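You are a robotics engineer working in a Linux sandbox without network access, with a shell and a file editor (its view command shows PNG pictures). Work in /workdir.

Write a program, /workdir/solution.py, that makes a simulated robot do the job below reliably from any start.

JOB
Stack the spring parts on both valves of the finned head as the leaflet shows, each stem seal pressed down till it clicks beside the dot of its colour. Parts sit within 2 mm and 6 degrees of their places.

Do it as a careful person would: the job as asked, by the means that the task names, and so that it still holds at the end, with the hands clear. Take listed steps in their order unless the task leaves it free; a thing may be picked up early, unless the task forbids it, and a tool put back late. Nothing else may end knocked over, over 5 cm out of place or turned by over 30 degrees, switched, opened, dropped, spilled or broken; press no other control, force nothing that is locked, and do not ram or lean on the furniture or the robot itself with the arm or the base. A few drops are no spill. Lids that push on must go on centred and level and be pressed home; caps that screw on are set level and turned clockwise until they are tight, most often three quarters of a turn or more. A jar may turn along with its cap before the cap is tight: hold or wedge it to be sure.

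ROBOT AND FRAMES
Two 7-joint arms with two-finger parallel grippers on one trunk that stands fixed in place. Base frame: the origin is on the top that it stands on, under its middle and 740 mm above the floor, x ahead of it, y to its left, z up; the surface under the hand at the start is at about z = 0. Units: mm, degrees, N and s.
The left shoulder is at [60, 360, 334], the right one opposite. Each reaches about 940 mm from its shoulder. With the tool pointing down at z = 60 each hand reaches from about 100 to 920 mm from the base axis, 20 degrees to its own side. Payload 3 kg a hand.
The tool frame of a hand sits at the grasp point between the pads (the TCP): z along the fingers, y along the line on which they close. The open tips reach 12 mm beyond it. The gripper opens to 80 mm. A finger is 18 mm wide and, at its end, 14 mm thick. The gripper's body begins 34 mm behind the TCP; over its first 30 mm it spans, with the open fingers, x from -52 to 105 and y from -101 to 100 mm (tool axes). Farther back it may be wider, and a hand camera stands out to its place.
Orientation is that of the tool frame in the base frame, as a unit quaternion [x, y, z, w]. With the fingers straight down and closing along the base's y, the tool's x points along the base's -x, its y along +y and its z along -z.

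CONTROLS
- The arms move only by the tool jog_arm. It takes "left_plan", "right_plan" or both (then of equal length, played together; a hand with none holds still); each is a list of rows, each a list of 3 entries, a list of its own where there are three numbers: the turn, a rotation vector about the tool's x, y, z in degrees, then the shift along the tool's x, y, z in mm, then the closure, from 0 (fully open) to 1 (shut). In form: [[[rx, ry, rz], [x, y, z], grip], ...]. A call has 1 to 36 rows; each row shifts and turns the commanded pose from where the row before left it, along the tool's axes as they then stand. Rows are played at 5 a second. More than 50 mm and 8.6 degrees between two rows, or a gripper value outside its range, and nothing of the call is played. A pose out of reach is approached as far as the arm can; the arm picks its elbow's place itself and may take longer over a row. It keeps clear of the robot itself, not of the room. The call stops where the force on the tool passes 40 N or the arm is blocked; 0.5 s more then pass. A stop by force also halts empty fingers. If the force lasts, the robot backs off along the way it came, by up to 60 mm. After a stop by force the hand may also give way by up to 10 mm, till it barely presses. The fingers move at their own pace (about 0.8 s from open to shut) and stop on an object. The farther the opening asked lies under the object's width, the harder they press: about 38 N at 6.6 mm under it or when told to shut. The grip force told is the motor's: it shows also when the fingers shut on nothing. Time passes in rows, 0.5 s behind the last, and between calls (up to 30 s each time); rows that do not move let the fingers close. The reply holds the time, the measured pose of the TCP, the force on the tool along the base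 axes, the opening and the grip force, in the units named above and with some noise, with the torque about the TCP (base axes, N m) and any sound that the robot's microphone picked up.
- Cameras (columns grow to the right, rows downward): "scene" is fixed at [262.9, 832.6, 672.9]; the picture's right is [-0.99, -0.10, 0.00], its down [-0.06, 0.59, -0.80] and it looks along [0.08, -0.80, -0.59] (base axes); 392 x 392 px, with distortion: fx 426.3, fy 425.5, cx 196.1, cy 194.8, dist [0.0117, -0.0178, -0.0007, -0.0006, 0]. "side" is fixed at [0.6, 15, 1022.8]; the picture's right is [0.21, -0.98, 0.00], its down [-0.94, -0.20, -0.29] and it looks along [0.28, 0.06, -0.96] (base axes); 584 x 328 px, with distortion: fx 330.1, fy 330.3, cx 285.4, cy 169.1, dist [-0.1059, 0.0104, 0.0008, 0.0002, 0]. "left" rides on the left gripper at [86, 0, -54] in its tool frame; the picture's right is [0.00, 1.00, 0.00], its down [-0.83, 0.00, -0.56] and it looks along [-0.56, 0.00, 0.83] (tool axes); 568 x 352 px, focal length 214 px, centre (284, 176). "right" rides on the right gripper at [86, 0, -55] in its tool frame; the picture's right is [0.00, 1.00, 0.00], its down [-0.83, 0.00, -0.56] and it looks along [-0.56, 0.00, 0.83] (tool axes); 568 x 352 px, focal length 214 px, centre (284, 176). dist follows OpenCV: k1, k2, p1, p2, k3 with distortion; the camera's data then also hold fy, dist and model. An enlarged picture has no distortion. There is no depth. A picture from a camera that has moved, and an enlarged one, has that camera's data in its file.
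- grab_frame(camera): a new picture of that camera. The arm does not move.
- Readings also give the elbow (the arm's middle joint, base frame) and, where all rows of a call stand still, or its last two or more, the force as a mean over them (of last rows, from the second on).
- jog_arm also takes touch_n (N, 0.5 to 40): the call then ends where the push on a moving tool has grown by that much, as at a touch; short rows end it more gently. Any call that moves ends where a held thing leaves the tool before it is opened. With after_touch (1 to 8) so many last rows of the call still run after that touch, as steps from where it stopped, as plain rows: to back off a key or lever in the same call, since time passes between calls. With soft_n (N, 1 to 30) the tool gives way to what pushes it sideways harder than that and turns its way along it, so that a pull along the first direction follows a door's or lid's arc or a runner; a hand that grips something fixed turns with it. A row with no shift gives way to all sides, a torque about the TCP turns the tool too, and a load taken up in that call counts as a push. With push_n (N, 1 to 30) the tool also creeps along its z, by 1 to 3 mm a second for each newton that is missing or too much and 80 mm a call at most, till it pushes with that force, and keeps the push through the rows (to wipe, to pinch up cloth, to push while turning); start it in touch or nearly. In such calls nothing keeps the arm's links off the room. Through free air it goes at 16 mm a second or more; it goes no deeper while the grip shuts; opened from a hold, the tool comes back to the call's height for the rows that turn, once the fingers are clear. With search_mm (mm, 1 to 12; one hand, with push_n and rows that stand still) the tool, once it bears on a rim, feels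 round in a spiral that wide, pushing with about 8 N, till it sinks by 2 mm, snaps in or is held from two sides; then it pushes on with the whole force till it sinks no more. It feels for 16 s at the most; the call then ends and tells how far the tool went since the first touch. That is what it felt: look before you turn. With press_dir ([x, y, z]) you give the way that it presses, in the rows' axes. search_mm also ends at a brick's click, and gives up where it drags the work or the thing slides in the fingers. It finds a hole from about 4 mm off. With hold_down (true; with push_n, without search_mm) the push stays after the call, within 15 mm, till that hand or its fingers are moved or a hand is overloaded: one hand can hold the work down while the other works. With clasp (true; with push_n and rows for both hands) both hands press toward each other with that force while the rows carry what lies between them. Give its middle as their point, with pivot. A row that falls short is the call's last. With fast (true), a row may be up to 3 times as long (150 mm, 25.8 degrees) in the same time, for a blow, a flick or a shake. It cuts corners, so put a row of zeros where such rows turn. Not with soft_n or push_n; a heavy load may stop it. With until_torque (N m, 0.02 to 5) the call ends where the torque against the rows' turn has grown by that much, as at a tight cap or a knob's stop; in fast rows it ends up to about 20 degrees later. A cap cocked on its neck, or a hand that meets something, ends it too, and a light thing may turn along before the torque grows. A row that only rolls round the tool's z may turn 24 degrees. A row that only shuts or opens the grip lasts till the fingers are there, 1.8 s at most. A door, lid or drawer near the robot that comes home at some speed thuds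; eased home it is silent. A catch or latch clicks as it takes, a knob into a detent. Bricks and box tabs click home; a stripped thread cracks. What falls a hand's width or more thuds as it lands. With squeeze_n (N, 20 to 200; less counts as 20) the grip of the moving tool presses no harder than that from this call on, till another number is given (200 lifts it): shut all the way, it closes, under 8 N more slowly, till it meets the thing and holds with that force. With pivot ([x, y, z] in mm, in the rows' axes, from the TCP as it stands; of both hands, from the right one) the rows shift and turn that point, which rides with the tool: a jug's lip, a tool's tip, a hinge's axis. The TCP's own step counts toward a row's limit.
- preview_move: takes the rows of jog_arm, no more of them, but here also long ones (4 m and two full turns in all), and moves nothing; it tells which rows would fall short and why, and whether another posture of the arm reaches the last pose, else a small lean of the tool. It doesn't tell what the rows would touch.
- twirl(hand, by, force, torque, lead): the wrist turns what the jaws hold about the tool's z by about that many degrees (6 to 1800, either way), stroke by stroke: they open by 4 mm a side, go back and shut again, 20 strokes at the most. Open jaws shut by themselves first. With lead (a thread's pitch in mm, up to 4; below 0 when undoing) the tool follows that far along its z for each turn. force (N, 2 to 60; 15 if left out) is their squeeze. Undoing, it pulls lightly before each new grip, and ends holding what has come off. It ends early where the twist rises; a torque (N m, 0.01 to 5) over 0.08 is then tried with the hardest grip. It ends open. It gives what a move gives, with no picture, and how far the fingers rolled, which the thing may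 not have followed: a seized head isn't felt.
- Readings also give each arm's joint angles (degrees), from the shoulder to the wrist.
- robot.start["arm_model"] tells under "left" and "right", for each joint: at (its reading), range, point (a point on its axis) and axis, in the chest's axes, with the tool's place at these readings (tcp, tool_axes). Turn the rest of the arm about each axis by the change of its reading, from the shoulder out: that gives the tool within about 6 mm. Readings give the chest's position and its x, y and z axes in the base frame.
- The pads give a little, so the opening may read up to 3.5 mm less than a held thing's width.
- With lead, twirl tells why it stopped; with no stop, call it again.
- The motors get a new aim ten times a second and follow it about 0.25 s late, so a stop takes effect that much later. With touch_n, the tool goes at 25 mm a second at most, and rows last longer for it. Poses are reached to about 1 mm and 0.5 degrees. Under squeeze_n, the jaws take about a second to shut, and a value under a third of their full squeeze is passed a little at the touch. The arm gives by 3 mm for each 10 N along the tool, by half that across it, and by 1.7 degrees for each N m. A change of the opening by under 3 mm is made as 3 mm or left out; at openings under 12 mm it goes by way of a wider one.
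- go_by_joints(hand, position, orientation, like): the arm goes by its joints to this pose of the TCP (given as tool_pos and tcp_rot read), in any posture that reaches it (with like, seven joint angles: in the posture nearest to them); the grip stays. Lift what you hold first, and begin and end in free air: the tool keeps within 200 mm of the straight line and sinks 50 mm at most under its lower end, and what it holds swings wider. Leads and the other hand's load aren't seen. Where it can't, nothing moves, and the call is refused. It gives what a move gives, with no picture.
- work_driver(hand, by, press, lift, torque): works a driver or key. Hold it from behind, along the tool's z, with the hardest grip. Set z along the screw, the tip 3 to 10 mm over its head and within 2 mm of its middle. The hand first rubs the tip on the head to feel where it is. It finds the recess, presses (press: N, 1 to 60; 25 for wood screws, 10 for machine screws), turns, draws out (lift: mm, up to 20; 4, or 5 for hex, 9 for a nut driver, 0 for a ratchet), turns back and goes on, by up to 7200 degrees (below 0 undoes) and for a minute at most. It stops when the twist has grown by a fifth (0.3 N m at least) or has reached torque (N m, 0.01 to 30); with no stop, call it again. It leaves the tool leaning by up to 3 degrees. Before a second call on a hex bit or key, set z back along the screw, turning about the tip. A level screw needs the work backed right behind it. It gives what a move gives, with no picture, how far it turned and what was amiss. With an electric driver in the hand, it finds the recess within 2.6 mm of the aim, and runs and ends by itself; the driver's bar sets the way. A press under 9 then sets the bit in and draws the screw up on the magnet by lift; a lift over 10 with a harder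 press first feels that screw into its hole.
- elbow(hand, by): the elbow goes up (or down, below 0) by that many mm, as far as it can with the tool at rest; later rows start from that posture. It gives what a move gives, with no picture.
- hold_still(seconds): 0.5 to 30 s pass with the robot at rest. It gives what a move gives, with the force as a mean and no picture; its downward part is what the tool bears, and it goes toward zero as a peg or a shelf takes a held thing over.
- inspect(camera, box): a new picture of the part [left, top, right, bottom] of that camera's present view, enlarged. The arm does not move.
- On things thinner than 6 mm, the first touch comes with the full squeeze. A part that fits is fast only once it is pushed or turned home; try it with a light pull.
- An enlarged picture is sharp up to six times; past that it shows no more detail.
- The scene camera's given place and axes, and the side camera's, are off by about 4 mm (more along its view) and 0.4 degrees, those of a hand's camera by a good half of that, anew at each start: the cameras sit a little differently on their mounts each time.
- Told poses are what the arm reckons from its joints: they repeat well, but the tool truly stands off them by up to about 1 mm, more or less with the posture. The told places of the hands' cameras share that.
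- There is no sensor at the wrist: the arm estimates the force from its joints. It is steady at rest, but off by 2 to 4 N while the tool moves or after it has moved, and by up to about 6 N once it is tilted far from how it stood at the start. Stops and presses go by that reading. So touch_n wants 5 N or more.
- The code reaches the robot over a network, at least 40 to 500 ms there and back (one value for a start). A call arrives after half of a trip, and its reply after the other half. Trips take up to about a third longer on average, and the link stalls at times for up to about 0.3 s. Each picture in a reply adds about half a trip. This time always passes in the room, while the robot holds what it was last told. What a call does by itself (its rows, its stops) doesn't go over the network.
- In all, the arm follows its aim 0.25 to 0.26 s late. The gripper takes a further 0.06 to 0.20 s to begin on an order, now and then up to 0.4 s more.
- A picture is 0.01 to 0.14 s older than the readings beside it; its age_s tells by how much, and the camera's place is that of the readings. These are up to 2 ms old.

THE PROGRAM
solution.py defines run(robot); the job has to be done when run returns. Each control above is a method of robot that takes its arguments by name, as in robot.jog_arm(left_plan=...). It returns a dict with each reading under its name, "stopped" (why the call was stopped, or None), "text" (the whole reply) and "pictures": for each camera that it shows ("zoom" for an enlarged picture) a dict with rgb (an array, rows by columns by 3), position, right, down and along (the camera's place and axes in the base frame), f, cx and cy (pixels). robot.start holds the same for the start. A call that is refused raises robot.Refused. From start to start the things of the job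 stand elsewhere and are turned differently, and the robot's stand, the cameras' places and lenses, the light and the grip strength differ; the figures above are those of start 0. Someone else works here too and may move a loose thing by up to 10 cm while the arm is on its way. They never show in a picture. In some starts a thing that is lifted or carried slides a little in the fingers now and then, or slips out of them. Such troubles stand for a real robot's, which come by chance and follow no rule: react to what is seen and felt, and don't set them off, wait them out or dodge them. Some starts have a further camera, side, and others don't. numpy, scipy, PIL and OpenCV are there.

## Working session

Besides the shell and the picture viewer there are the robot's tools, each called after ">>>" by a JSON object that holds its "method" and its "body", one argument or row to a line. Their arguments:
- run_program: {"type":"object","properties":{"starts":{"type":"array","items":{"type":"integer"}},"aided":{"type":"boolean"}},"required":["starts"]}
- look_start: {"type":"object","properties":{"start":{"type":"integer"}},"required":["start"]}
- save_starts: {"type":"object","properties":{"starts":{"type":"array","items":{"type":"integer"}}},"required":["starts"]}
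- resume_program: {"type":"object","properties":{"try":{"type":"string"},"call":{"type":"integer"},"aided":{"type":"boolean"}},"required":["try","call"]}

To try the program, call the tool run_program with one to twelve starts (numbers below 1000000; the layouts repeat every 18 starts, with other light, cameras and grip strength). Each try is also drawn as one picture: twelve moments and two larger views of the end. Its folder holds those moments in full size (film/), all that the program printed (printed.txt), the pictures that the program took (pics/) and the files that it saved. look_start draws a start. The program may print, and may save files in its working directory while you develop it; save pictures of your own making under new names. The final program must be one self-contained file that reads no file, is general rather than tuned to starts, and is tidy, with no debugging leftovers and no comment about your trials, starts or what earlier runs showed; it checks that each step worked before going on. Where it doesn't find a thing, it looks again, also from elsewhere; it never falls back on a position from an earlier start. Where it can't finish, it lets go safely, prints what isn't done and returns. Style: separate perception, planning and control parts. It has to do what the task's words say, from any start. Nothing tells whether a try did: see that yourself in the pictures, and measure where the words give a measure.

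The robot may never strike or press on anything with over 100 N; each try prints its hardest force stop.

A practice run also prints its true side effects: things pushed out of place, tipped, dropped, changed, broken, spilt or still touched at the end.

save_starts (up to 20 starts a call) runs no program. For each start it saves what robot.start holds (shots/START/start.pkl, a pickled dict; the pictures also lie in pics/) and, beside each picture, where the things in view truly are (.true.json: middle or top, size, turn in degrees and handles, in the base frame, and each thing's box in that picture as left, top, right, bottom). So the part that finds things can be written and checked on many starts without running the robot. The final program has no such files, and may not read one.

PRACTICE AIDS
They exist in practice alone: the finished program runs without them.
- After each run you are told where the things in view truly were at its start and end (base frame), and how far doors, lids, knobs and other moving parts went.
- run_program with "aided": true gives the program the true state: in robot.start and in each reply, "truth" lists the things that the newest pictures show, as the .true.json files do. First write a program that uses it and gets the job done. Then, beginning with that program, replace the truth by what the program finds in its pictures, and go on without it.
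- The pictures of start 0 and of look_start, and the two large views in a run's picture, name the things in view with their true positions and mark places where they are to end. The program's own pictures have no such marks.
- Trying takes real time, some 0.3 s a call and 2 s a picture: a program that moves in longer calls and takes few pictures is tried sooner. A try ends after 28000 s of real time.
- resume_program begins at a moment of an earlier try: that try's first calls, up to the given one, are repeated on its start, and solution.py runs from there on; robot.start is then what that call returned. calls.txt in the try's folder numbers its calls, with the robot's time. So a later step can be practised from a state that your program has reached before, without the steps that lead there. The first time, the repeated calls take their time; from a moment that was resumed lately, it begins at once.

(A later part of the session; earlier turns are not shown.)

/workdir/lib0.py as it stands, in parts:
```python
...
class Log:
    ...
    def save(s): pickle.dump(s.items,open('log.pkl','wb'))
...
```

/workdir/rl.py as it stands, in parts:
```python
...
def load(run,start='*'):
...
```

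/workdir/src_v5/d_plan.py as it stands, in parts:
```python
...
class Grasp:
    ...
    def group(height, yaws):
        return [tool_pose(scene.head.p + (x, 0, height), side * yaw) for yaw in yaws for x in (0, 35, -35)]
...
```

```bash
cd /workdir && cat src/z_dev.py && cat calls.py chk.py ed.py tr.sh && ls runs | tail -50
```

```text
# ---------------- development wrapper (not part of the final program) ----------------
import pickle as _pk, traceback as _tb, time as _tm
np.set_printoptions(suppress=True,precision=2,linewidth=200)
_T=[]
def _p(*a): _T.append(' '.join(str(x) for x in a))
class _Log:
    def __init__(s,robot):
        s.robot=robot; s.start=robot.start; s.Refused=robot.Refused; s.items=[]; s.tag=''; s.npic=0; s.prev=0; s.bad=0
    def __getattr__(s,n):
        f=getattr(s.robot,n)
        def g(**k):
            r=f(**k)
            d={a:b for a,b in r.items() if a!='pictures'}
            d['pics']={c:{a:b for a,b in p.items() if a!='rgb'} for c,p in r['pictures'].items()}
            s.items.append((n,k,d,s.tag))
            if n=='preview_move': s.prev+=1; s.bad+='every row is in reach' not in r['text']
            elif s.prev: 
                if s.bad: _p('    previews',s.prev,'failed',s.bad)
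                s.prev=s.bad=0
            if n=='jog_arm':
                h='left' if 'left_plan' in k else 'right'
                o={a:b for a,b in k.items() if not a.endswith('plan') and a!='press_dir'}
                if r['stopped'] or 'push_n' in o or r.get('heard') or o.get('touch_n')==14:
                    _p('    #%d'%len(s.items),h,o,r[h+'_tool_pos'],'F',r[h+'_contact_force'],'w',r[h+'_grip_width'],r[h+'_gripper_force'],r.get('heard') or '',(r['stopped'] or '').split('): ')[-1][:60])
            return r
        return g
_LOG=[None]
def _n(): return '#%d'%len(_LOG[0].items)
def _wrap(cls,name,before=None,after=None):
    f=getattr(cls,name)
    def g(*a,**k):
        if before: before(*a,**k)
        r=f(*a,**k)
        if after: after(r,*a,**k)
        return r
    setattr(cls,name,g)
_recognised=recognised
_FITS=[]
def recognised(kind,f,views,*least):
    r=_recognised(kind,f,views,*least); view=views[-1]
    _FITS.append((len(_LOG[0].items),kind.name,f.pose.p,f.pose.R,view.camera.p,view.camera.R))
    _p('  ',_n(),'fit' if len(views)==1 else 'PIN',kind.name,'OK' if r else 'no','s %.2f t %.2f'%(f.score,max(tint_of(kind,f.pose,v) for v in views)),f.pose.p,'lean %.1f'%f.pose.lean,'px %.1f'%view.scale(f.pose.p))
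    return r
_locate=locate; _last=[None]
def locate(*a,**k):
    f=_last[0]=_locate(*a,**k)
    if isinstance(a[0],Tray): _p('  ',_n(),'tray s %.2f'%f.score,f.pose.p,'%.1f'%bearing(f.pose.R[:,0]),'d',f.pose.p-a[1][0].p)
    return f
_fit_head=fit_head
def fit_head(view,guess,*a,**k):
    r=_fit_head(view,guess,*a,**k); f=_last[0]
    _FITS.append((len(_LOG[0].items),'head',f.pose.p,f.pose.R,view.camera.p,view.camera.R))
    _p('  ',_n(),'head','OK' if r else 'no','s %.2f'%f.score,f.pose.p,'%.2f'%bearing(f.pose.R[:,0]),'px %.1f'%view.scale(f.pose.p))
    return r
_calibrate=calibrate
def calibrate(s):
    c,m=_calibrate(s); _p('   calibration',c.p,rotvec(c.R),'%.2f'%m); return c,m
def _init(s,*a): Exception.__init__(s,*a); _p('!! MISHAP',_n(),*a)
Mishap.__init__=_init
_wrap(Job,'do_step',lambda s,k,c:_p('STEP',k.name,c,_n(),'t',[i[2]['time'] for i in _LOG[0].items if 'time' in i[2]][-1:]))
_wrap(Lookout,'survey',lambda s,a,w:_p(' survey',a.name,_n()))
_wrap(Lookout,'examine',lambda s,a,k,sp:_p(' examine',k.name,sp,_n()))
def _h(h): return 'inhand %s slant %.0f bite %.1f'%(h.pose.p,slant(h),bite(h))+' ASKEW'*bool(is_askew(h))
_wrap(Job,'approach',None,lambda r,s,k:_p(' grasp',_n(),s.arm.name,r[1].tool.p,'yaw %.0f'%yaw_of(r[1].tool,s.arm.side),'tilt %.0f'%(180-r[1].tool.lean),'open %.0f'%(r[1].opening-2*k.shape.radius),_h(r[1].held)))
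_wrap(Job,'hand_over',lambda s:_p(' HANDOVER',_n(),_h(s.arm.held)),lambda r,s:_p(' handed',_n(),_h(s.arm.held)))
_wrap(Job,'set_down',lambda s:_p(' SETDOWN',_n(),_h(s.arm.held)),lambda r,s:_p(' set',_n(),s.arm.pose.p,'tilt %.0f'%(180-s.arm.pose.lean)))
_wrap(Arm,'grip',None,lambda r,s,*k:_p('    shut',_n(),s.width,s.squeeze))
_wrap(Job,'carry',None,lambda r,s,*k:_p(' carry yaw',r,'w',s.arm.width,'inhand',s.arm.held.pose.p))
_wrap(Lookout,'track_held',None,lambda r,s,a:_p('   ',_n(),'held s %.2f'%_last[0].score,(a.pose.inv()@_last[0].pose).p,'tilt',rotvec(swing(-Z,(a.pose.inv()@_last[0].pose).axis))[:2],'kept',a.held.pose.p))
_INJECT=__INJECT__; _WHICH='__WHICH__'; _N=len(STEPS[__STEPS__]); STEPS=STEPS[STEPS.index(STEPS[__STEPS__][0]):]
_rng=[None]
_follow=Arm.follow; _carry=Job.carry; _incarry=[False]
def _carry2(s,c):
    _incarry[0]=True
    try: return _carry(s,c)
    finally: _incarry[0]=False
Job.carry=_carry2
def _follow2(arm,way):
    rng=_rng[0]
    if _incarry[0] and arm.held and any(w in arm.held.kind.name for w in _WHICH.split(',')) and rng.random()<_INJECT*0.3**_drops.get(_step[0],0):
        _drops[_step[0]]=_drops.get(_step[0],0)+1
        poses=path(arm.aim,way,arm.side,25)[:36]
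        k=int(rng.integers(1,5)) if rng.random()<.6 else int(rng.integers(1,max(len(poses),2)))
        k=min(k,len(poses)-1)
        pl=arm.plan(poses[:k+4]); rows=list(pl.values())[0]; arm.opening=2*arm.held.kind.shape.radius+12
        for r in rows[k:]: r[2]=1-arm.opening/80
        arm.read(arm.robot.jog_arm(**pl)); arm.aim=arm.pose; _p(' INJECTED DROP',_n(),k,len(poses),poses[k].p)
        arm.play([arm.aim])
    _follow(arm,way)
Arm.follow=_follow2
_drops={}; _step=[None]
_wrap(Job,'do_step',lambda s,k,c:_step.__setitem__(0,(k.name,c)))
_do_step=Job.do_step; _cnt=[0]
def _do_step2(s,k,c):
    _cnt[0]+=1
    if _cnt[0]>_N: raise Mishap('test slice done')
    _do_step(s,k,c)
Job.do_step=_do_step2
_run=run
def run(robot):
    _LOG[0]=L=_Log(robot); t0=_tm.time(); _rng[0]=np.random.default_rng(int(robot.start['pictures']['right']['rgb'].sum())%100000)
    try: _run(L)
    except Exception: _p(_tb.format_exc()); print('CRASH',_tb.format_exc()[-600:])
    finally:
        _p('END real %.0f s cpu %.0f s'%(_tm.time()-t0,_tm.process_time()),_n())
        open('trace.txt','w').write('\n'.join(_T)+'\n'); _pk.dump(L.items,open('log.pkl','wb')); _pk.dump(_FITS,open('fits.pkl','wb'))
import sys,pickle,glob,numpy as np
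d=glob.glob(f'/workdir/runs/{int(sys.argv[1]):03d}_start{sys.argv[2]}')[0]
it=pickle.load(open(d+'/log.pkl','rb'))
for i in range(int(sys.argv[3]),min(len(it),int(sys.argv[4]))+1):
    n,k,r,_=it[i-1]
    h='left' if 'left_plan' in k else 'right' if 'right_plan' in k else (sys.argv[5] if len(sys.argv)>5 else 'right')
    o={a:(b if not a.endswith('plan') else '%d rows sum %s g%.2f'%(len(b),np.round(np.sum([x[1] for x in b],0),1),b[-1][2])) for a,b in k.items() if a not in('box','press_dir')}
    if n=='preview_move': print(i,n,o,r['text'][:260].replace('\n',' '))
    else: print(i,n,o,r.get('time'),r.get(h+'_tool_pos'),'F',r.get(h+'_contact_force'),'w',r.get(h+'_grip_width'),r.get(h+'_gripper_force'),r.get('stopped'),r.get('heard') or '')
# chk.py RUN: events of each start
import sys,glob,re
for d in sorted(glob.glob(f'/workdir/runs/{int(sys.argv[1]):03d}_start*')):
    L=open(d+'/trace.txt').read()
    print(d.split('start')[1],'snaps',len(re.findall(r' snap',L)),'search',L.count('search_mm'),'thud',L.count('thud'),[m for m in re.findall(r'MISHAP (.*)',L)][:6],'CRASH'*('Traceback' in L))
def sub(f,a,b):
    s=open(f).read(); assert s.count(a)==1,(f,a,s.count(a)); open(f,'w').write(s.replace(a,b))
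def cut(f,start,end,new):
    s=open(f).read(); a=s.index(start); b=s.index(end,a+1) if end else len(s); open(f,'w').write(s[:a]+new+s[b:])
a,b,c,d,e,f,z=['/workdir/src/'+n for n in 'a_geometry.py b_models.py c_fit.py d_plan.py e_arm.py f_job.py z_dev.py'.split()]
#!/bin/sh
# tr.sh RUN [START]: the recovery events of a run
for d in /workdir/runs/$(printf %03d $1)_start${2:-*}; do echo "== $(basename $d)"; awk '/^STEP/{st=$0; on=0} /INJECTED|MISHAP/{if(!on) print st; on=1} /^END|Traceback|Error/{print} on && /INJECTED|MISHAP|PIN|grasp|HANDOVER|handed|SETDOWN|shut|push_n|passed its|held s|touch_n.: 14/' $d/trace.txt | sed 's/  */ /g; s/spring //; s/stem //' | grep -v -E 'PIN.* no s 0.[012]' | sed "s,the force on the tool,,; s,(the readings.*,," | cut -c1-130; done
033_start9
034_start16
035_start11
035_start13
035_start16
035_start2
035_start5
035_start7
036_start1
036_start10
036_start11
036_start14
036_start15
036_start8
037_start101
037_start102
037_start103
037_start104
037_start105
037_start106
037_start107
037_start108
037_start109
037_start110
037_start111
037_start112
038_start113
038_start114
038_start115
038_start116
038_start117
038_start118
038_start119
038_start120
038_start121
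038_start122
038_start123
038_start124
039_start125
039_start126
039_start127
039_start128
039_start129
039_start130
039_start131
039_start132
039_start133
039_start134
039_start135
039_start136
```

```bash
cd /workdir && cat > press.py <<'E'
# press.py RUN...: contacts of the arm told in the reply texts
import sys,glob,re,pickle
for run in sys.argv[1:]:
  for d in sorted(glob.glob(f'/workdir/runs/{int(run):03d}_start*')):
    try: it=pickle.load(open(d+'/log.pkl','rb'))
    except Exception as e: continue
    out=[];last=None
    for i,(n,k,r,_) in enumerate(it,1):
        t=r.get('text','')
        m=re.search(r'[^.]*(leant|blocked|struck|knock|rammed)[^.]*\.',t) if n!='preview_move' else None
        h=re.search(r'hardest press[^.]*',t)
        if m: out.append(f'#{i} {n}: {m.group(0).strip()[:150]}')
        if h and h.group(0)!=last: last=h.group(0); out.append(f'#{i} {n}: {last}')
    if out: print(d.split('/')[-1]); print('   '+'\n   '.join(out[:8]))
E
python press.py $(seq 20 39)
```

```text
029_start11
   #1254 jog_arm: 0]
the right forearm leant on something, up to 59 N
chest position: [0.
   #1257 hold_still: 1]
the right forearm leant on something, up to 23 N
chest position: [0.
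   #1259 jog_arm: 0]
the right forearm leant on something, up to 23 N
chest position: [0.
   #1260 hold_still: 1]
the right forearm leant on something, up to 21 N
chest position: [0.
   #1305 jog_arm: 0]
the right forearm leant on something, up to 20 N
chest position: [0.
   #1306 hold_still: 1]
the right forearm leant on something, up to 19 N
chest position: [0.
   #1308 jog_arm: 0]
the right forearm leant on something, up to 20 N
chest position: [0.
   #1309 hold_still: 1]
the right forearm leant on something, up to 19 N
chest position: [0.
036_start14
   #1436 jog_arm: 0]
the right forearm leant on something, up to 122 N
chest position: [0.
   #1436 jog_arm: hardest press of base, trunk or arm so far: 120 N
stops so far: 1
stopped in row 5 (right hand): the arm was blocked (forearm on something outside); the commanded pose is now the measured one
   #1437 go_by_joints: hardest press of base, trunk or arm so far: 120 N
stops so far: 1
039_start135
   #375 go_by_joints: 0]
the left wrist leant on something, up to 126 N
chest position: [-0.
   #375 go_by_joints: hardest press of base, trunk or arm so far: 125 N
stops so far: 3, the hardest at 40 N
stopped (left hand): the arm was blocked (hand on something outside); the commanded pose is now the measured one
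   #377 jog_arm: hardest press of base, trunk or arm so far: 125 N
stops so far: 3, the hardest at 40 N
```

```bash
cd /workdir && cat src/d_plan.py
```

```text
# ======================================================================================
# Planning
# ======================================================================================

DOWN = np.diag([-1.0, 1.0, -1.0])               # fingers down, camera toward the robot
YAWS = np.arange(-30, 211, 15)                  # of the right hand; the left one's are mirrored
PALM = 34.0                                     # how far behind the TCP the hand's body begins
ASIDE = (0, 6, -6, 12, -12, 8, -8, 17, -17)     # how far off the pads' middle a part may be held
SHOULDER = vec(60, 360, 0)                      # the left arm's foot
MOST_PITCH = 28                                 # of a hand that sets a part down


def slab(half_x, half_y, corner, levels):
    """Points in a slab with round corners."""
    points = grid(spread(-half_x, half_x, 10), spread(-half_y, half_y, 10), levels)
    inner = vec(half_x, half_y, np.inf) - corner
    beyond = points - np.clip(points, -inner, inner)
    return points - unit(beyond) * np.maximum(np.linalg.norm(beyond, axis=1, keepdims=True) - corner, 0)


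MAST_POINTS = np.concatenate([grid(spread(0, 82, 12), spread(-24, 24, 12), spread(0, 102, 15))]
                             + [circle(42 if z < 70 else 24, z * Z, 16)[0] for z in spread(0, 600, 15)])
FENCE_POINTS = grid([680], spread(-600, 600, 20), spread(0, 500, 20))       # the table's far edge
HEAD_POINTS = np.concatenate([slab(75, 60, 22, [-50, -39, -27, -15]), slab(81, 16, 0, [-42, -30, -18]),
                              slab(*DECK_HALF, 14, [-8, 0])]
                             + [circle(3.5, valve + z * Z, 6)[0] for valve in VALVES.values()
                                for z in spread(0, STEM_TOP, 8)])
LEAFLET_POINTS = np.array([t * LEAFLET_TOP + y * Y for t in spread(0, 1, 0.04)
                           for y in spread(-LEAFLET_WIDTH / 2 - 8, LEAFLET_WIDTH / 2 + 8, 12)])


@dataclass(eq=False)
class Part:
    """A part of some kind, at a pose in the frame of the base, the head or a hand."""
    kind: Kind
    pose: Pose

    @property
    def points(self):
        return self.pose @ self.kind.shape.hull

    def carried(self, frame):
        return Part(self.kind, frame @ self.pose)


class Scene:
    """What is known of the things on the table. Stacked parts are kept in the head's frame."""

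    def __init__(self):
        self.leaflet = self.head = None
        self.trays = {}                         # the pose of each
        self.loose, self.stacked = [], []
        self.handled = {}                       # for each kind that was reached for, where such a part was last
        self.tried = []                         # the tool's poses in the grasps of this step

    def of_kind(self, kind):
        """The loose parts of this kind, the nearest to the head first."""
        return sorted((part for part in self.loose if part.kind is kind),
                      key=lambda part: norm(part.pose.p - self.head.p))

    def parts(self, but=None):
        return [part for part in self.loose if part is not but] + [part.carried(self.head) for part in self.stacked]

    def screens(self, but=None):
        """The (shape, pose) of all that may hide something from a camera."""
        screens = [(part.kind.shape, part.pose) for part in self.parts(but)]
        return screens + [(HEAD, self.head)] if self.head else screens

    def obstacles(self, but=None):
        """Points on all things but the trays."""
        things = [(self.head, HEAD_POINTS), (self.leaflet, LEAFLET_POINTS)]
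        return np.concatenate([MAST_POINTS, FENCE_POINTS] + [pose @ points for pose, points in things if pose]
                              + [part.points for part in self.parts(but)])

    def tray_points(self):
        return np.concatenate([np.zeros((0, 3))] + [pose @ tray.points() for tray, pose in self.trays.items()])

    def ground(self, points):
        """The height of the table, the tray's floor or the head's deck under each point."""
        height = np.zeros(len(points))
        floors = [(pose, tray.HALF, tray.FLOOR) for tray, pose in self.trays.items()]
        for pose, half, level in floors + [(self.head, DECK_HALF, DECK_Z)]:
            height[np.all(np.abs((pose.inv() @ points)[:, :2]) < half, 1)] = level
        return height

    def room_for(self, kind, point):
        """Whether a part's middle can be there: clear of the table, the head, what is on its valves and the leaflet."""
        gaps = [point[2] + 3, HEAD_BODY.distance(self.head.inv() @ point)]
        for off in (point - self.on_valve(colour, kind.place) for colour in VALVES):
            if off[2] < -kind.slack:
                gaps.append(norm(off[:2]) - 7)
        q = self.leaflet.inv() @ point
        if abs(q[1]) < LEAFLET_WIDTH / 2:
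            gaps.append(norm(np.cross(q * (1, 0, 1), unit(LEAFLET_TOP))))
        return min(gaps) > 0.5 * min(kind.shape.radius, kind.shape.height / 2)

    def on_valve(self, colour, height):
        return self.head @ (VALVES[colour] + height * Z)

    def twin(self, part):
        """The known part that is in this part's place, or None."""
        known = self.loose + [other.carried(self.head) for other in self.stacked if other.kind is part.kind]
        for other in known:
            shape = other.kind.shape
            if norm(other.pose.p - part.pose.p) < shape.radius * (0.6 if shape.is_flat else 1.2):
                return other
        return None

    def is_home(self, part, colour):
        off = part.pose.p - self.on_valve(colour, part.kind.place)
        return norm(off[:2]) < 1.8 and -2 < off[2] / part.kind.slack < 1 and part.pose.lean < 5.5


def tool_pose(point, yaw, pitch=0.0):
    """With a positive pitch, the camera's side of the hand is the higher one."""
    return Pose(point, turn(Z * yaw) @ DOWN @ turn(Y * pitch))


def at_height(pose, z):
    return pose.shifted(Z * (z - pose.p[2]))


def tilt_of(tool):
    """The rotation vector that takes the fingers from straight down to where they point."""
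    return rotvec(swing(-Z, tool.axis))


def yaw_of(tool, side):
    """The tool's yaw, in the range that this side's wrist turns through."""
    closing = turn(-tilt_of(tool)) @ tool.R[:, 1]
    return wrapped(bearing(closing) - 90 - 90 * side) + 90 * side


def hand_shape(opening, held=None):
    boxes = HAND_BODY + finger_boxes(opening)
    if held:
        boxes.append(tuple(zip(held.points.min(0), held.points.max(0))))
    return Boxes(boxes)


def hang(shape, tool):
    """How far the shape reaches down under the TCP."""
    return -float((shape.corners @ tool.R[2]).min())


def clearance(shape, tools, obstacles, enough=25.0):
    """The least gap between the obstacles and the shape at any of these poses."""
    low, high = shape.corners.min(0) - enough, shape.corners.max(0) + enough
    least = enough
    for tool in tools:
        points = tool.inv() @ obstacles
        least = shape.distance(points[np.all((points > low) & (points < high), 1)]).min(initial=least)
    return least


def path(start, stops, side, step, turn_step=8.0):
    """Poses in small steps through the stops, turning the way that the wrist allows."""
    poses = []
    for a, b in zip([start] + stops, stops):
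        yaws = vec(yaw_of(a, side), yaw_of(b, side))
        tilts = np.array([tilt_of(a), tilt_of(b)])
        angle = abs(yaws[1] - yaws[0]) + norm(tilts[1] - tilts[0])
        count = int(np.ceil(max(norm(b.p - a.p) / step, angle / turn_step) - 1e-6))
        for t in np.arange(1, count + 1) / max(count, 1):
            mix = vec(1 - t, t)
            poses.append(tool_pose(mix @ (a.p, b.p), mix @ yaws).turned(mix @ tilts))
    return poses


def ways(start, goal, side, shape, obstacles):
    """Clear ways from start to goal, the simplest first: up, across over all loose things, and down.

    Beside the other arm's shoulder there is no room to rise or to turn, so some ways rise and sink
    on a slant, and some turn the hand over the middle of the table.
    """
    margin = min(8.0, clearance(shape, [start], obstacles) - 2.0, max(clearance(shape, [goal], obstacles) - 2.0, 0.0))
    over = DECK_Z + STEM_TOP + 10 + max(hang(shape, start), hang(shape, goal))
    aheads = [(0, 80) if pose.p[2] < over - 15 else (0,) for pose in (start, goal)]
    for middle, leave, arrive in product((None, over + 60, 340), *aheads):
        up, down = (at_height(pose.shifted(X * ahead), max(pose.p[2], over))
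                    for pose, ahead in ((start, leave), (goal, arrive)))
        turning = [Pose((280, 0, middle), pose.R) for pose in (start, goal) if middle]
        stops = [up, *turning, down, goal]
        if clearance(shape, path(start, stops, side, 15, 6), obstacles, 12) >= margin:
            yield stops


def place_costs(scene, side):
    """For each yaw, how far the camera is from the side of the head that has the dots."""
    best = bearing(scene.head.R[:, 1])
    return {side * yaw: abs(wrapped(side * yaw - best)) for yaw in YAWS}


def slant(held):
    """How far the held part is turned from upright in a hand that points down."""
    return 180 - held.pose.lean


def bite(held):
    """The length of the part's wall that lies between the pads."""
    wall = held.pose @ np.outer(np.arange(*held.kind.shape.wall, 0.25), Z)
    deepest = TIP - 0.5 - 3 * held.pose.axis[0] ** 2
    return 0.25 * np.sum((np.abs(wall[:, 0]) < PAD - 0.5) & (wall[:, 2] < deepest) & (wall[:, 2] > -7))


def finger_reach(held):
    """How far up the held part, from its middle, the fingers reach."""
    axis = held.pose.axis
    return PAD * abs(axis[0]) + TIP * max(axis[2], 0) - held.pose.p @ axis


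def is_askew(held):
    """Whether the pads meet the part anywhere but on its wall. Such a hold only serves to move it aside."""
    return abs(held.pose.axis[1]) > 0.1


def half_width(held):
    return held.points[:, 1].max() if is_askew(held) else held.kind.shape.radius


def has_bite(held):
    return held.pose.p[2] < 9 if is_askew(held) else bite(held) >= held.kind.bite


def is_stackable(held):
    return slant(held) < 17 and not is_askew(held)


def is_passable(held):
    """Whether the other hand can take the part from this one the right way up."""
    lying = abs(slant(held) - 90) < 13 and held.pose.axis[0] < 0 and not held.kind.shape.is_flat
    return (lying or slant(held) > 160) and finger_reach(held) < held.kind.share + 0.6 and not is_askew(held)


def resting_slant(held):
    """How the held part can be left on the table: upright (0), else lying (90) or upside down (180)."""
    shape = held.kind.shape
    if slant(held) < MOST_PITCH + 0.75 * bearing((shape.height / 2, shape.radius)):
        return 0
    return 90 if slant(held) < 135 and not shape.is_flat else 180


def detour(held):
    """The cost of what has to be done before a part that is held like this can be stacked."""
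    if is_askew(held):
        return 2800
    if is_stackable(held):
        return 20 * slant(held)
    if is_passable(held):
        return 1100 + 20 * min(abs(slant(held) - 90), 180 - slant(held))
    return 2200 if resting_slant(held) else 700 + 10 * slant(held)


@dataclass
class Grasp:
    """A pose of the open hand about a part."""
    tool: Pose
    opening: float
    held: Part                                  # in the tool's frame

    @property
    def lead_in(self):
        """The stops from where the camera has a last look at the part."""
        near = self.tool.shifted(-15 * self.tool.axis)
        return [near.shifted(Z * 30), near, self.tool]


def grip_attitudes(pose, side):
    """Orientations of the tool; where a small roll will do, with the pads on opposite sides of the part's wall."""
    for yaw in side * YAWS:
        level = tool_pose(pose.p, yaw).R
        askew = level[:, 1] @ pose.axis
        if abs(askew) < 0.14 + 0.2 * pose.axis[2] ** 2:
            level = swing(level[:, 1], unit(level[:, 1] - askew * pose.axis)) @ level
        for pitch in (0, 8, -8, 16, -16, 24, -24, 32, 44):
            yield level @ turn(Y * pitch)


def holds(kind, attitude):
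    """The ways to hold a part that is turned like this in the hand, each with a cost."""
    if kind.shape.reversible and attitude[2, 2] + 0.25 * np.sign(attitude[0, 2]) > 0:
        attitude = attitude * (1, -1, -1)
    centred = Part(kind, Pose(R=attitude))
    if is_askew(centred):
        for x, z in product(ASIDE[:5], (0, 7)):
            yield detour(centred) + 40 * abs(x) + 20 * z, centred.carried(Pose((x, 0, z)))
        return
    for back in (0, 2, -2, 4, -4, 7):
        held = centred.carried(Pose(Z * (kind.hold * abs(attitude[2, 2]) + back)))
        shifts = [(40 * abs(x), X * x) for x in ASIDE]
        if slant(held) > 75:                    # leave room on it for the other hand
            shifts.insert(0, (1, held.pose.axis * (finger_reach(held) - kind.share)))
        for cost, shift in shifts:
            shifted = held.carried(Pose(shift))
            if has_bite(shifted):
                yield detour(shifted) + 60 * abs(back) + cost, shifted


def grasp_of(scene, part, R, held, travel):
    """The grasp with the tool turned like R and the part held like that, or as deep as the ground allows."""
    opening = 2 * (half_width(held) + travel)
    corners = Pose(part.pose.p - R @ held.pose.p, R) @ hand_shape(opening).corners
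    held = held.carried(Pose(Z * max((scene.ground(corners) + 0.4 - corners[:, 2]).max() / -R[2, 2], 0)))
    return Grasp(Pose(part.pose.p - R @ held.pose.p, R), opening, held)


def crowding(grasp, groups):
    """A cost for how near the hand comes to each group of obstacles; infinite if it would touch one."""
    far, near, last = grasp.lead_in
    least_half = 0 if is_askew(grasp.held) else grasp.held.kind.shape.radius + 1.5
    shutting, hand = Boxes(finger_boxes(grasp.opening, grasp.opening / 2 - least_half)), hand_shape(grasp.opening)
    gaps = np.full(len(groups), 12.0)
    way_in = (last, near, near.shifted(Z * 15), far)
    for shape, tool, grace in [(shutting, last, 1)] + [(hand, tool, 0) for tool in way_in]:
        gaps = np.minimum(gaps, [clearance(shape, [tool], points, 12) + grace for points in groups])
        if gaps.min() < 0.3:
            return np.inf
    return np.sum(300 / (gaps + 0.5))


def grasps(scene, part, side):
    """Grasps of the part where it lies, the best first. Those that have failed cost more."""
    groups = [points[np.linalg.norm((points - part.pose.p)[:, :2], axis=1) < 130 + points[:, 2]]
              for points in (scene.obstacles(but=part), scene.tray_points())]
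    costs = place_costs(scene, side)
    options = []
    for number, R in enumerate(grip_attitudes(part.pose, side)):
        tool = Pose(part.pose.p, R)
        failures = sum(norm(old.p - tool.p) < 25 and abs(old.R[:, 1] @ R[:, 1]) > 0.95 for old in scene.tried)
        effort = abs(yaw_of(tool, side) - min(costs, key=costs.get)) + 5 * norm(tilt_of(tool)) + 400 * failures
        options += [(effort + cost + tight, number, R, held, travel)
                    for cost, held in holds(part.kind, R.T @ part.pose.R)
                    for travel, tight in ((6, 0), (3, 120), (2, 300))]
    best = {}
    for cost, number, R, held, travel in sorted(options, key=lambda option: option[0]):
        least = best[number][0] if number in best else np.inf
        if cost + 50 < least:
            grasp = grasp_of(scene, part, R, held, travel)
            cost += crowding(grasp, groups) + 300 / (bite(grasp.held) + 0.5) if has_bite(grasp.held) else np.inf
            if cost < least:
                best[number] = cost, grasp
    return [grasp for _, grasp in sorted(best.values(), key=lambda option: option[0])]


def holding_like(held, point, attitude, axis):
    """The tool pose near that attitude that has the held part's middle at the point, and along the axis."""
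    R = swing(attitude @ held.pose.axis, axis) @ attitude
    return Pose(point - R @ held.pose.p, R)


def holding_at(held, point, yaw):
    return holding_like(held, point, tool_pose(point, yaw).R, Z)


def hover_height(kind):
    return STEM_TOP + 12 + kind.shape.height / 2


def release_height(held):
    """How deep over the deck the hand can take the part: the palm has to stay over the stem."""
    return max(held.kind.release, STEM_TOP + 2 - PALM - held.pose.p[2])


def place_yaws(scene, held, colour, side):
    """Yaws at which the hand can take the held part down the valve, the best first."""
    shape = hand_shape(2 * held.kind.shape.radius + 6)
    obstacles = scene.obstacles()
    beside = np.linalg.norm((obstacles - scene.on_valve(colour, 0))[:, :2], axis=1) > 17
    heights = spread(release_height(held), hover_height(held.kind), 15)
    options = []
    for yaw, cost in place_costs(scene, side).items():
        tools = [holding_at(held, scene.on_valve(colour, height), yaw) for height in heights]
        raised = obstacles[beside & (obstacles[:, 2] > DECK_Z + 1)]
        gap = clearance(shape, tools, raised, 8)
        if gap > 1.5:
            options.append((cost + 12 * (8 - gap), yaw))
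    return [yaw for _, yaw in sorted(options)]


def resting_places(scene, held, side):
    """Tool poses that have the held part on a free patch of the table, the best first."""
    obstacles = np.concatenate([scene.obstacles(), scene.tray_points()])
    spots = grid(spread(200, 440, 20), spread(-400, 400, 20), [0])
    spots = spots[(np.linalg.norm(np.abs(spots) - SHOULDER, axis=1) > 260) & (spots[:, 1] * side > -150)]
    needed = np.where(obstacles[:, 2] < 22, 45, 115)
    room = np.array([(np.linalg.norm((obstacles - spot)[:, :2], axis=1) - needed).min() for spot in spots])
    costs = np.linalg.norm(spots - (320, 100 * side, 0), axis=1) - 12 * np.minimum(room, 15)
    pitch = np.sign(held.pose.axis[0]) * np.clip(slant(held) - resting_slant(held), -MOST_PITCH, MOST_PITCH)
    shape = hand_shape(2 * half_width(held) + 8)
    points = np.concatenate([shape.corners, held.points])
    for spot, yaw in product(spots[np.argsort(costs)[:40:4]], (0, 180 * side)):
        tool = tool_pose(spot, yaw, pitch)
        tool = tool.shifted(-Z * (tool @ points)[:, 2].min())
        if clearance(shape, [tool.shifted(Z * rise) for rise in (0, 25, 50)], obstacles) > 6:
            yield tool


def meetings(held, side):
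    """Poses of this hand and of the other one at which the other can take the held part upright."""
    lying = slant(held) < 135
    lean, yaws = (45, {1: 90, -1: 90}) if lying else (90, {1: -25, -1: 65})
    for point in (vec(340, 0, 260), vec(320, 0, 300), vec(380, 0, 380)):
        give, take = (tool_pose(point, s * yaws[s]).turned(X * s * lean) for s in (side, -side))
        yield holding_like(held, point, give.R, -take.axis), take.shifted(-take.axis * held.kind.take)


def parking_pose(side):
    return tool_pose((480, -400 * side, 500), 0)


def survey_poses():
    """Where the hand looks over the table from: first all of it, then its parts from nearer."""
    return [tool_pose((290, 0, 360), 0, 14)] + [tool_pose((x, y, 320), 0, 14) for x, y in
                                                ((300, 170), (300, -170), (380, 0), (250, 0))]


def close_up_poses(scene, spot, side, camera):
    """Poses over the spot, each with the direction that the camera then has from it; first those with a clear line."""
    obstacles = scene.obstacles() - spot
    options = []
    for aside, yaw in product((0, 75, -75), (180, 135, 90, 45, 0, -30, 210)):
        pose = tool_pose((spot[0], spot[1], max(135, spot[2] + 90)), side * yaw) @ Pose(Y * aside)
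        line = unit(pose @ camera - spot)
        ahead = obstacles[obstacles @ line > 25]
        options.append((np.any(np.linalg.norm(np.cross(ahead, line), axis=1) < 9), pose, line))
    return [option[1:] for option in sorted(options, key=lambda option: option[0])]


def calibration_poses(scene, side):
    """Groups of poses over the head. One of each group shows it from another side or height."""
    def group(height, yaws):
        return [tool_pose(scene.head.p + (x, 0, height), side * yaw) for yaw in yaws for x in (0, 35, -35)]
    first, middle, last = (0, 20, 40, 60), (100, 80, 120), (175, 155, 195, 135)
    return [group(260, first), group(260, last), group(105, last), group(105, middle), group(105, first)]
```

```bash
cd /workdir && python - <<'E'
import pickle,glob,numpy as np
it=pickle.load(open('runs/039_start135/log.pkl','rb'))
for i in (359,360,374,375):
    n,k,r,_=it[i-1]
    print(i,n,{a:b for a,b in k.items() if not a.endswith('plan')}); print(r['text'][:1500]); print()
E
```

```text
359 jog_arm {}
time: 399.5
left_tool_pos: [479.8, 400.3, 498.9]
left_tcp_rot: [0.002, 1.0, -0.003, -0.005]
left_contact_force: [-0.3, -1.1, -0.1]
left_ft_torque: [-0.24, 0.02, 0.06]
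left_grip_width: 37.6
left_gripper_force: 0.1
left_joint angles: [-81.6, 75.4, 133.1, 112.4, -54.8, 121.1, 46.6]
left_elbow: [162.0, 640.1, 468.0]
right_tool_pos: [480.4, -399.9, 500.3]
right_tcp_rot: [0.001, 1.0, -0.001, 0.001]
right_contact_force: [-0.6, -1.6, -1.9]
right_ft_torque: [0.28, -0.21, -0.11]
right_grip_width: 23.4
right_gripper_force: 0.1
right_joint angles: [-9.0, -24.4, 2.8, 119.0, 1.1, 85.3, -6.4]
right_elbow: [5.9, -347.0, 656.0]
left joints allow a turn about the tool's z of: [270.0, -110.0]
chest position: [-0.1, -0.0, 333.9]
chest axes: [[1.0, 0.0001, 0.0], [-0.0001, 1.0, 0.0], [0.0, 0.0, 1.0]]
stops so far: 1, the hardest at 40 N

360 go_by_joints {'hand': 'left', 'position': [480.0, 400.0, 500.0], 'like': [27.7, 10.1, 4.5, 114.8, -1.0, 55.1, 32.7], 'orientation': [0.0, 1.0, 0.0, 0.0]}
time: 402.5
left_tool_pos: [565.5, 311.8, 484.1]
left_tcp_rot: [0.495, 0.852, 0.103, -0.138]
left_contact_force: [1.6, -0.6, -0.9]
left_ft_torque: [-0.14, 0.24, 0.06]
left_grip_width: 37.6
left_gripper_force: 0.1
left_joint angles: [-74.9, 24.3, 103.3, 96.5, -35.8, 105.2, -32.0]
left_elbow: [167.0, 447.7, 630.0]
right_tool_pos: [480.2, -400.4, 500.5]
right_tcp_rot: [0.001, 1.0, -0.001, 0.001]
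right_contact_force: [0.8, 0.7, -2.1]
right_ft_torque: [0.01, -0.03, -0.16]
right_grip_width: 23.4
right_gripper_force: 0.1
right_joint angles: [-9.0, -24.4, 2.8, 119.0, 1.1, 85.3, -6.4]
right_elbow: [5.9, -347.0, 656.0]
chest position: [-0.1, -0.0, 333.9]
chest axes: [[1.0, -0.0001, 0.0], [0.0001, 1.0, 0.0], [0.0, 0.0, 1.0]]
stops so far: 2, the hardest at 40 N
stopped (left hand): the force on the tool passed its limit at 40 N (the readings are from after the stop); the commanded pose is now the measured one

374 jog_arm {}
time: 418.3
left_tool_pos: [480.9, 399.0, 502.0]
left_tcp_rot: [0.003, 1.0, 0.0, 0.002]
left_contact_force: [-1.0, -0.7, 0.1]
left_ft_torque: [-0.19, -0.09, 0.12]
left_grip_width: 37.6
left_gripper_force: 0.1
left_joint angles: [-107.2, 50.0, 130.7, 115.9, -36.2, 99.5, 28.6]
left_elbow: [58.1, 577.0, 578.2]
right_tool_pos: [480.4, -399.8, 500.4]
right_tcp_rot: [0.001, 1.0, -0.001, 0.001]
right_contact_force: [-2.0, 0.1, -0.6]
right_ft_torque: [0.19, -0.3, -0.12]
right_grip_width: 23.4
right_gripper_force: 0.0
right_joint angles: [-8.9, -24.4, 2.8, 119.0, 1.1, 85.3, -6.4]
right_elbow: [5.9, -347.0, 656.0]
left joints allow a turn about the tool's z of: [270.0, -110.0]
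chest position: [-0.1, -0.0, 333.9]
chest axes: [[1.0, 0.0001, 0.0], [-0.0001, 1.0, 0.0], [0.0, 0.0, 1.0]]
stops so far: 2, the hardest at 40 N

375 go_by_joints {'hand': 'left', 'position': [480.0, 400.0, 500.0], 'like': [27.7, 10.1, 4.5, 114.8, -1.0, 55.1, 32.7], 'orientation': [0.0, 1.0, 0.0, 0.0]}
time: 422.8
left_tool_pos: [516.5, 289.0, 452.9]
left_tcp_rot: [-0.077, 0.974, -0.038, -0.212]
left_contact_force: [0.6, 0.4, -0.6]
left_ft_torque: [-0.35, 0.18, 0.02]
left_grip_width: 37.6
left_gripper_force: 0.1
left_joint angles: [-77.6, 36.2, 104.0, 100.5, -17.0, 107.1, 41.5]
left_elbow: [175.1, 508.9, 601.0]
right_tool_pos: [480.5, -399.8, 498.9]
right_tcp_rot: [0.001, 1.0, -0.001, 0.0]
right_contact_force: [-1.1, -0.1, -1.8]
right_ft_torque: [0.21, -0.15, 0.19]
right_grip_width: 23.4
right_gripper_force: 0.1
right_joint angles: [-8.9, -24.4, 2.8, 119.2, 1.1, 85.2, -6.4]
right_elbow: [5.9, -347.0, 656.0]
the left wrist leant on something, up to 126 N
chest position: [-0.1, -0.0, 333.9]
chest axes: [[1.0, 0.0, 0.0], [0.0, 1.0, 0.0], [0.0, 0.0, 1.0]]
hardest press of base, trunk or arm so far: 125 N
stops so far: 3, the hardest at 40 N
stopped (left hand): the arm was blocked (hand on something outside); the commanded pose is now the measured one
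```

```bash
cd /workdir && ls runs/039_start135 runs/039_start135/film; ls runs/039_start135/pics | head -8; for f in runs/039_start135/pics/000_*.json; do echo $f; head -c 400 $f; echo; done; ls shots | head -60
```

```text
runs/039_start135:
calls.txt
film
film.png
fits.pkl
log.pkl
pics
printed.txt
solution.py
trace.txt

runs/039_start135/film:
00_0s.png
01_26s.png
02_49s.png
03_79s.png
04_103s.png
05_138s.png
06_173s.png
07_219s.png
08_271s.png
09_354s.png
10_438s.png
11_532s.png
000_left.json
000_left.png
000_right.json
000_right.png
000_scene.json
000_scene.png
000_side.json
000_side.png
runs/039_start135/pics/000_left.json
{"position": [471.6, 49.1, 326.4], "right": [0.0012, 1.0, -0.0006], "down": [0.8263, -0.0006, 0.5632], "along": [0.5632, -0.0012, -0.8263], "f": 214.2, "cx": 284.0, "cy": 176.0, "age_s": 0.013}
runs/039_start135/pics/000_right.json
{"position": [412.6, -298.6, 422.1], "right": [0.0009, 1.0, -0.0], "down": [0.8271, -0.0007, 0.562], "along": [0.562, -0.0005, -0.8271], "f": 214.2, "cx": 284.0, "cy": 176.0, "age_s": 0.042}
runs/039_start135/pics/000_scene.json
{"position": [112.7, -797.5, 619.7], "right": [0.9786, -0.2057, 0.0], "down": [-0.1221, -0.5809, -0.8047], "along": [0.1656, 0.7875, -0.5936], "f": 339.8, "cx": 196.1, "cy": 194.8, "fy": 339.2, "dist": [0.0117, -0.0178, -0.0007, -0.0006, 0], "model": "radial", "age_s": 0.054}
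runs/039_start135/pics/000_side.json
{"position": [27.6, -38.4, 976.9], "right": [-0.1498, -0.9887, 0.0], "down": [-0.9671, 0.1466, -0.208], "along": [0.2056, -0.0312, -0.9781], "f": 347.8, "cx": 285.4, "cy": 169.1, "fy": 348.0, "dist": [-0.1059, 0.0104, 0.0008, 0.0002, 0], "model": "radial", "age_s": 0.117}
0
1
10
1000
1001
1002
1003
1004
1005
1006
1007
1008
1009
1010
1011
1012
1013
1014
1015
1016
1017
1018
1019
1020
1021
1022
1023
1024
1025
1026
1027
1028
1029
1030
1031
1032
1033
1034
1035
1036
1037
1038
1039
11
12
13
14
15
16
17
2
3
4
5
6
7
8
9
```

```bash
cd /workdir && python - <<'E'
import pickle,glob,numpy as np
for d,rng in (('029_start11',(1252,1253,1254,1255,1257,1259,1305)),('036_start14',(1433,1434,1435,1436,1437))):
    it=pickle.load(open(f'runs/{d}/log.pkl','rb'))
    for i in rng:
        n,k,r,_=it[i-1]
        print(d,i,n,{a:b for a,b in k.items() if not a.endswith('plan')}, r.get('right_tool_pos'),r.get('right_tcp_rot'),r.get('right_joint angles'),r.get('right_elbow'),r.get('stopped'))
s=pickle.load(open(sorted(glob.glob('shots/*/start.pkl'))[0],'rb'))
print(s['arm_model'])
E
```

```text
029_start11 1252 jog_arm {} [289.9, 0.5, 359.7] [-0.001, 0.993, 0.003, -0.12] [-42.4, 59.9, 114.9, 129.4, -37.9, 86.8, 92.3] [298.9, -476.9, 522.9] None
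029_start11 1253 hold_still {'seconds': 0.6} [290.2, 0.0, 359.4] [-0.001, 0.993, 0.0, -0.121] [-42.3, 59.7, 114.8, 129.3, -37.8, 87.1, 92.3] [298.9, -476.9, 522.9] None
029_start11 1254 jog_arm {} [455.9, -351.8, 482.5] [0.0, 1.0, 0.002, -0.016] [-77.9, 77.8, 133.9, 117.8, -52.6, 121.0, 55.6] [179.9, -637.9, 457.1] stopped in row 11 (right hand): the arm was blocked (forearm on something outside); the commanded pose is now the measured one
029_start11 1255 preview_move {} None None None None None
029_start11 1257 hold_still {'seconds': 0.6} [457.3, -352.5, 481.9] [0.0, 1.0, 0.002, -0.016] [-78.0, 77.8, 133.8, 117.8, -52.7, 120.9, 55.5] [180.2, -637.9, 456.1] None
029_start11 1259 jog_arm {} [457.3, -352.5, 481.9] [0.0, 1.0, 0.002, -0.016] [-78.0, 77.8, 133.8, 117.8, -52.7, 120.9, 55.5] [180.2, -637.9, 456.1] None
029_start11 1305 jog_arm {} [457.3, -352.5, 481.9] [0.0, 1.0, 0.002, -0.016] [-78.0, 77.8, 133.8, 117.8, -52.7, 120.9, 55.5] [180.2, -637.9, 456.1] None
036_start14 1433 preview_move {} None None None None None
036_start14 1434 jog_arm {} [288.6, -0.4, 358.7] [0.004, 0.993, 0.003, -0.119] [-46.8, 53.1, 115.8, 130.6, -32.7, 82.6, 88.3] [271.8, -478.0, 553.2] None
036_start14 1435 hold_still {'seconds': 0.6} [288.8, -0.4, 359.2] [0.004, 0.993, 0.0, -0.121] [-46.6, 53.0, 115.7, 130.3, -32.5, 82.9, 88.2] [272.1, -476.9, 552.8] None
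036_start14 1436 jog_arm {} [341.7, -98.2, 399.5] [-0.006, 0.996, 0.003, -0.085] [-61.8, 60.8, 124.7, 131.5, -36.3, 94.2, 80.1] [239.0, -550.8, 528.8] stopped in row 5 (right hand): the arm was blocked (forearm on something outside); the commanded pose is now the measured one
036_start14 1437 go_by_joints {'hand': 'right', 'position': [480.0, -400.0, 500.0], 'like': [29.1, 10.7, 5.1, 112.5, -1.1, 56.9, 34.7], 'orientation': [0.0, 1.0, 0.0, 0.0]} [480.4, -400.3, 499.6] [-0.002, 1.0, 0.0, -0.001] [10.1, -24.9, -12.2, 118.9, -5.1, 85.8, -0.8] [3.9, -387.9, 655.1] None
{'left': {'at': [-10.28, -9.06, 1.79, 140.36, 0.37, 48.69, -8.77], 'range': [[-164.0, 164.0], [-99.0, 99.0], [-164.0, 164.0], [6.0, 174.0], [-164.0, 164.0], [-33.0, 179.0], [-209.0, 119.0]], 'point': [[60.0, 360.0, 0.0], [60.0, 360.0, 0.0], [11.0, 351.1, 312.1], [91.6, 363.1, 325.1], [430.6, 414.8, 133.6], [430.6, 414.8, 133.6], [517.6, 428.2, 26.6]], 'axis': [[0.0, 0.0, -1.0], [-0.1785, 0.9839, 0.0], [0.155, 0.0281, -0.9875], [-0.148, 0.989, 0.0049], [-0.7424, -0.1144, 0.6601], [-0.1522, 0.9883, 0.0001], [-0.0001, -0.0001, 1.0]], 'slides': [False, False, False, False, False, False, False], 'tcp': [517.6, 428.2, -73.4], 'tool_axes': [[-1.0, 0.0002, -0.0001], [0.0002, 1.0, 0.0001], [0.0001, 0.0001, -1.0]]}, 'right': {'at': [26.72, 15.12, 4.14, 98.29, -1.17, 66.64, 31.2], 'range': [[-164.0, 164.0], [-99.0, 99.0], [-164.0, 164.0], [6.0, 174.0], [-164.0, 164.0], [-33.0, 179.0], [-209.0, 119.0]], 'point': [[60.0, -360.0, 0.0], [60.0, -360.0, 0.0], [133.6, -322.9, 305.1], [201.9, -281.9, 283.6], [532.4, -83.9, 207.0], [532.4, -83.9, 207.0], [607.7, -38.4, 100.0]], 'axis': [[0.0, 0.0, 1.0], [-0.4496, 0.8932, 0.0], [0.233, 0.1173, 0.9654], [-0.5106, 0.8596, 0.0188], [0.7854, 0.4752, -0.3966], [-0.5176, 0.8556, 0.0001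], [-0.0002, 0.0, -1.0]], 'slides': [False, False, False, False, False, False, False], 'tcp': [607.6, -38.4, 0.0], 'tool_axes': [[-1.0, 0.0005, 0.0002], [0.0005, 1.0, 0.0], [-0.0002, 0.0, -1.0]]}}
```

```bash
cd /workdir && python - <<'E'
from PIL import Image
import json
ims=[]
for d in ('039_start135','029_start11','036_start14'):
    for c in ('scene','side'):
        try:
            im=Image.open(f'runs/{d}/pics/000_{c}.png').convert('RGB'); ims.append(im)
            print(d,c,json.load(open(f'runs/{d}/pics/000_{c}.json'))['position'])
        except Exception as e: print(d,c,'none')
W=1600
out=Image.new('RGB',(W,1300))
x=y=0
for im in ims:
    im=im.resize((int(im.width*420/im.height),420))
    if x+im.width>W: x=0;y+=425
    out.paste(im,(x,y)); x+=im.width+5
out.crop((0,0,W,y+425)).save('/tmp/a.png')
E
```

```text
039_start135 scene [112.7, -797.5, 619.7]
039_start135 side [27.6, -38.4, 976.9]
029_start11 scene [335.5, -518.6, 877.3]
029_start11 side [-29.4, 61.2, 1003.2]
036_start14 scene [115.8, 716.3, 777.3]
036_start14 side [-27.9, -18.7, 1039.7]
```

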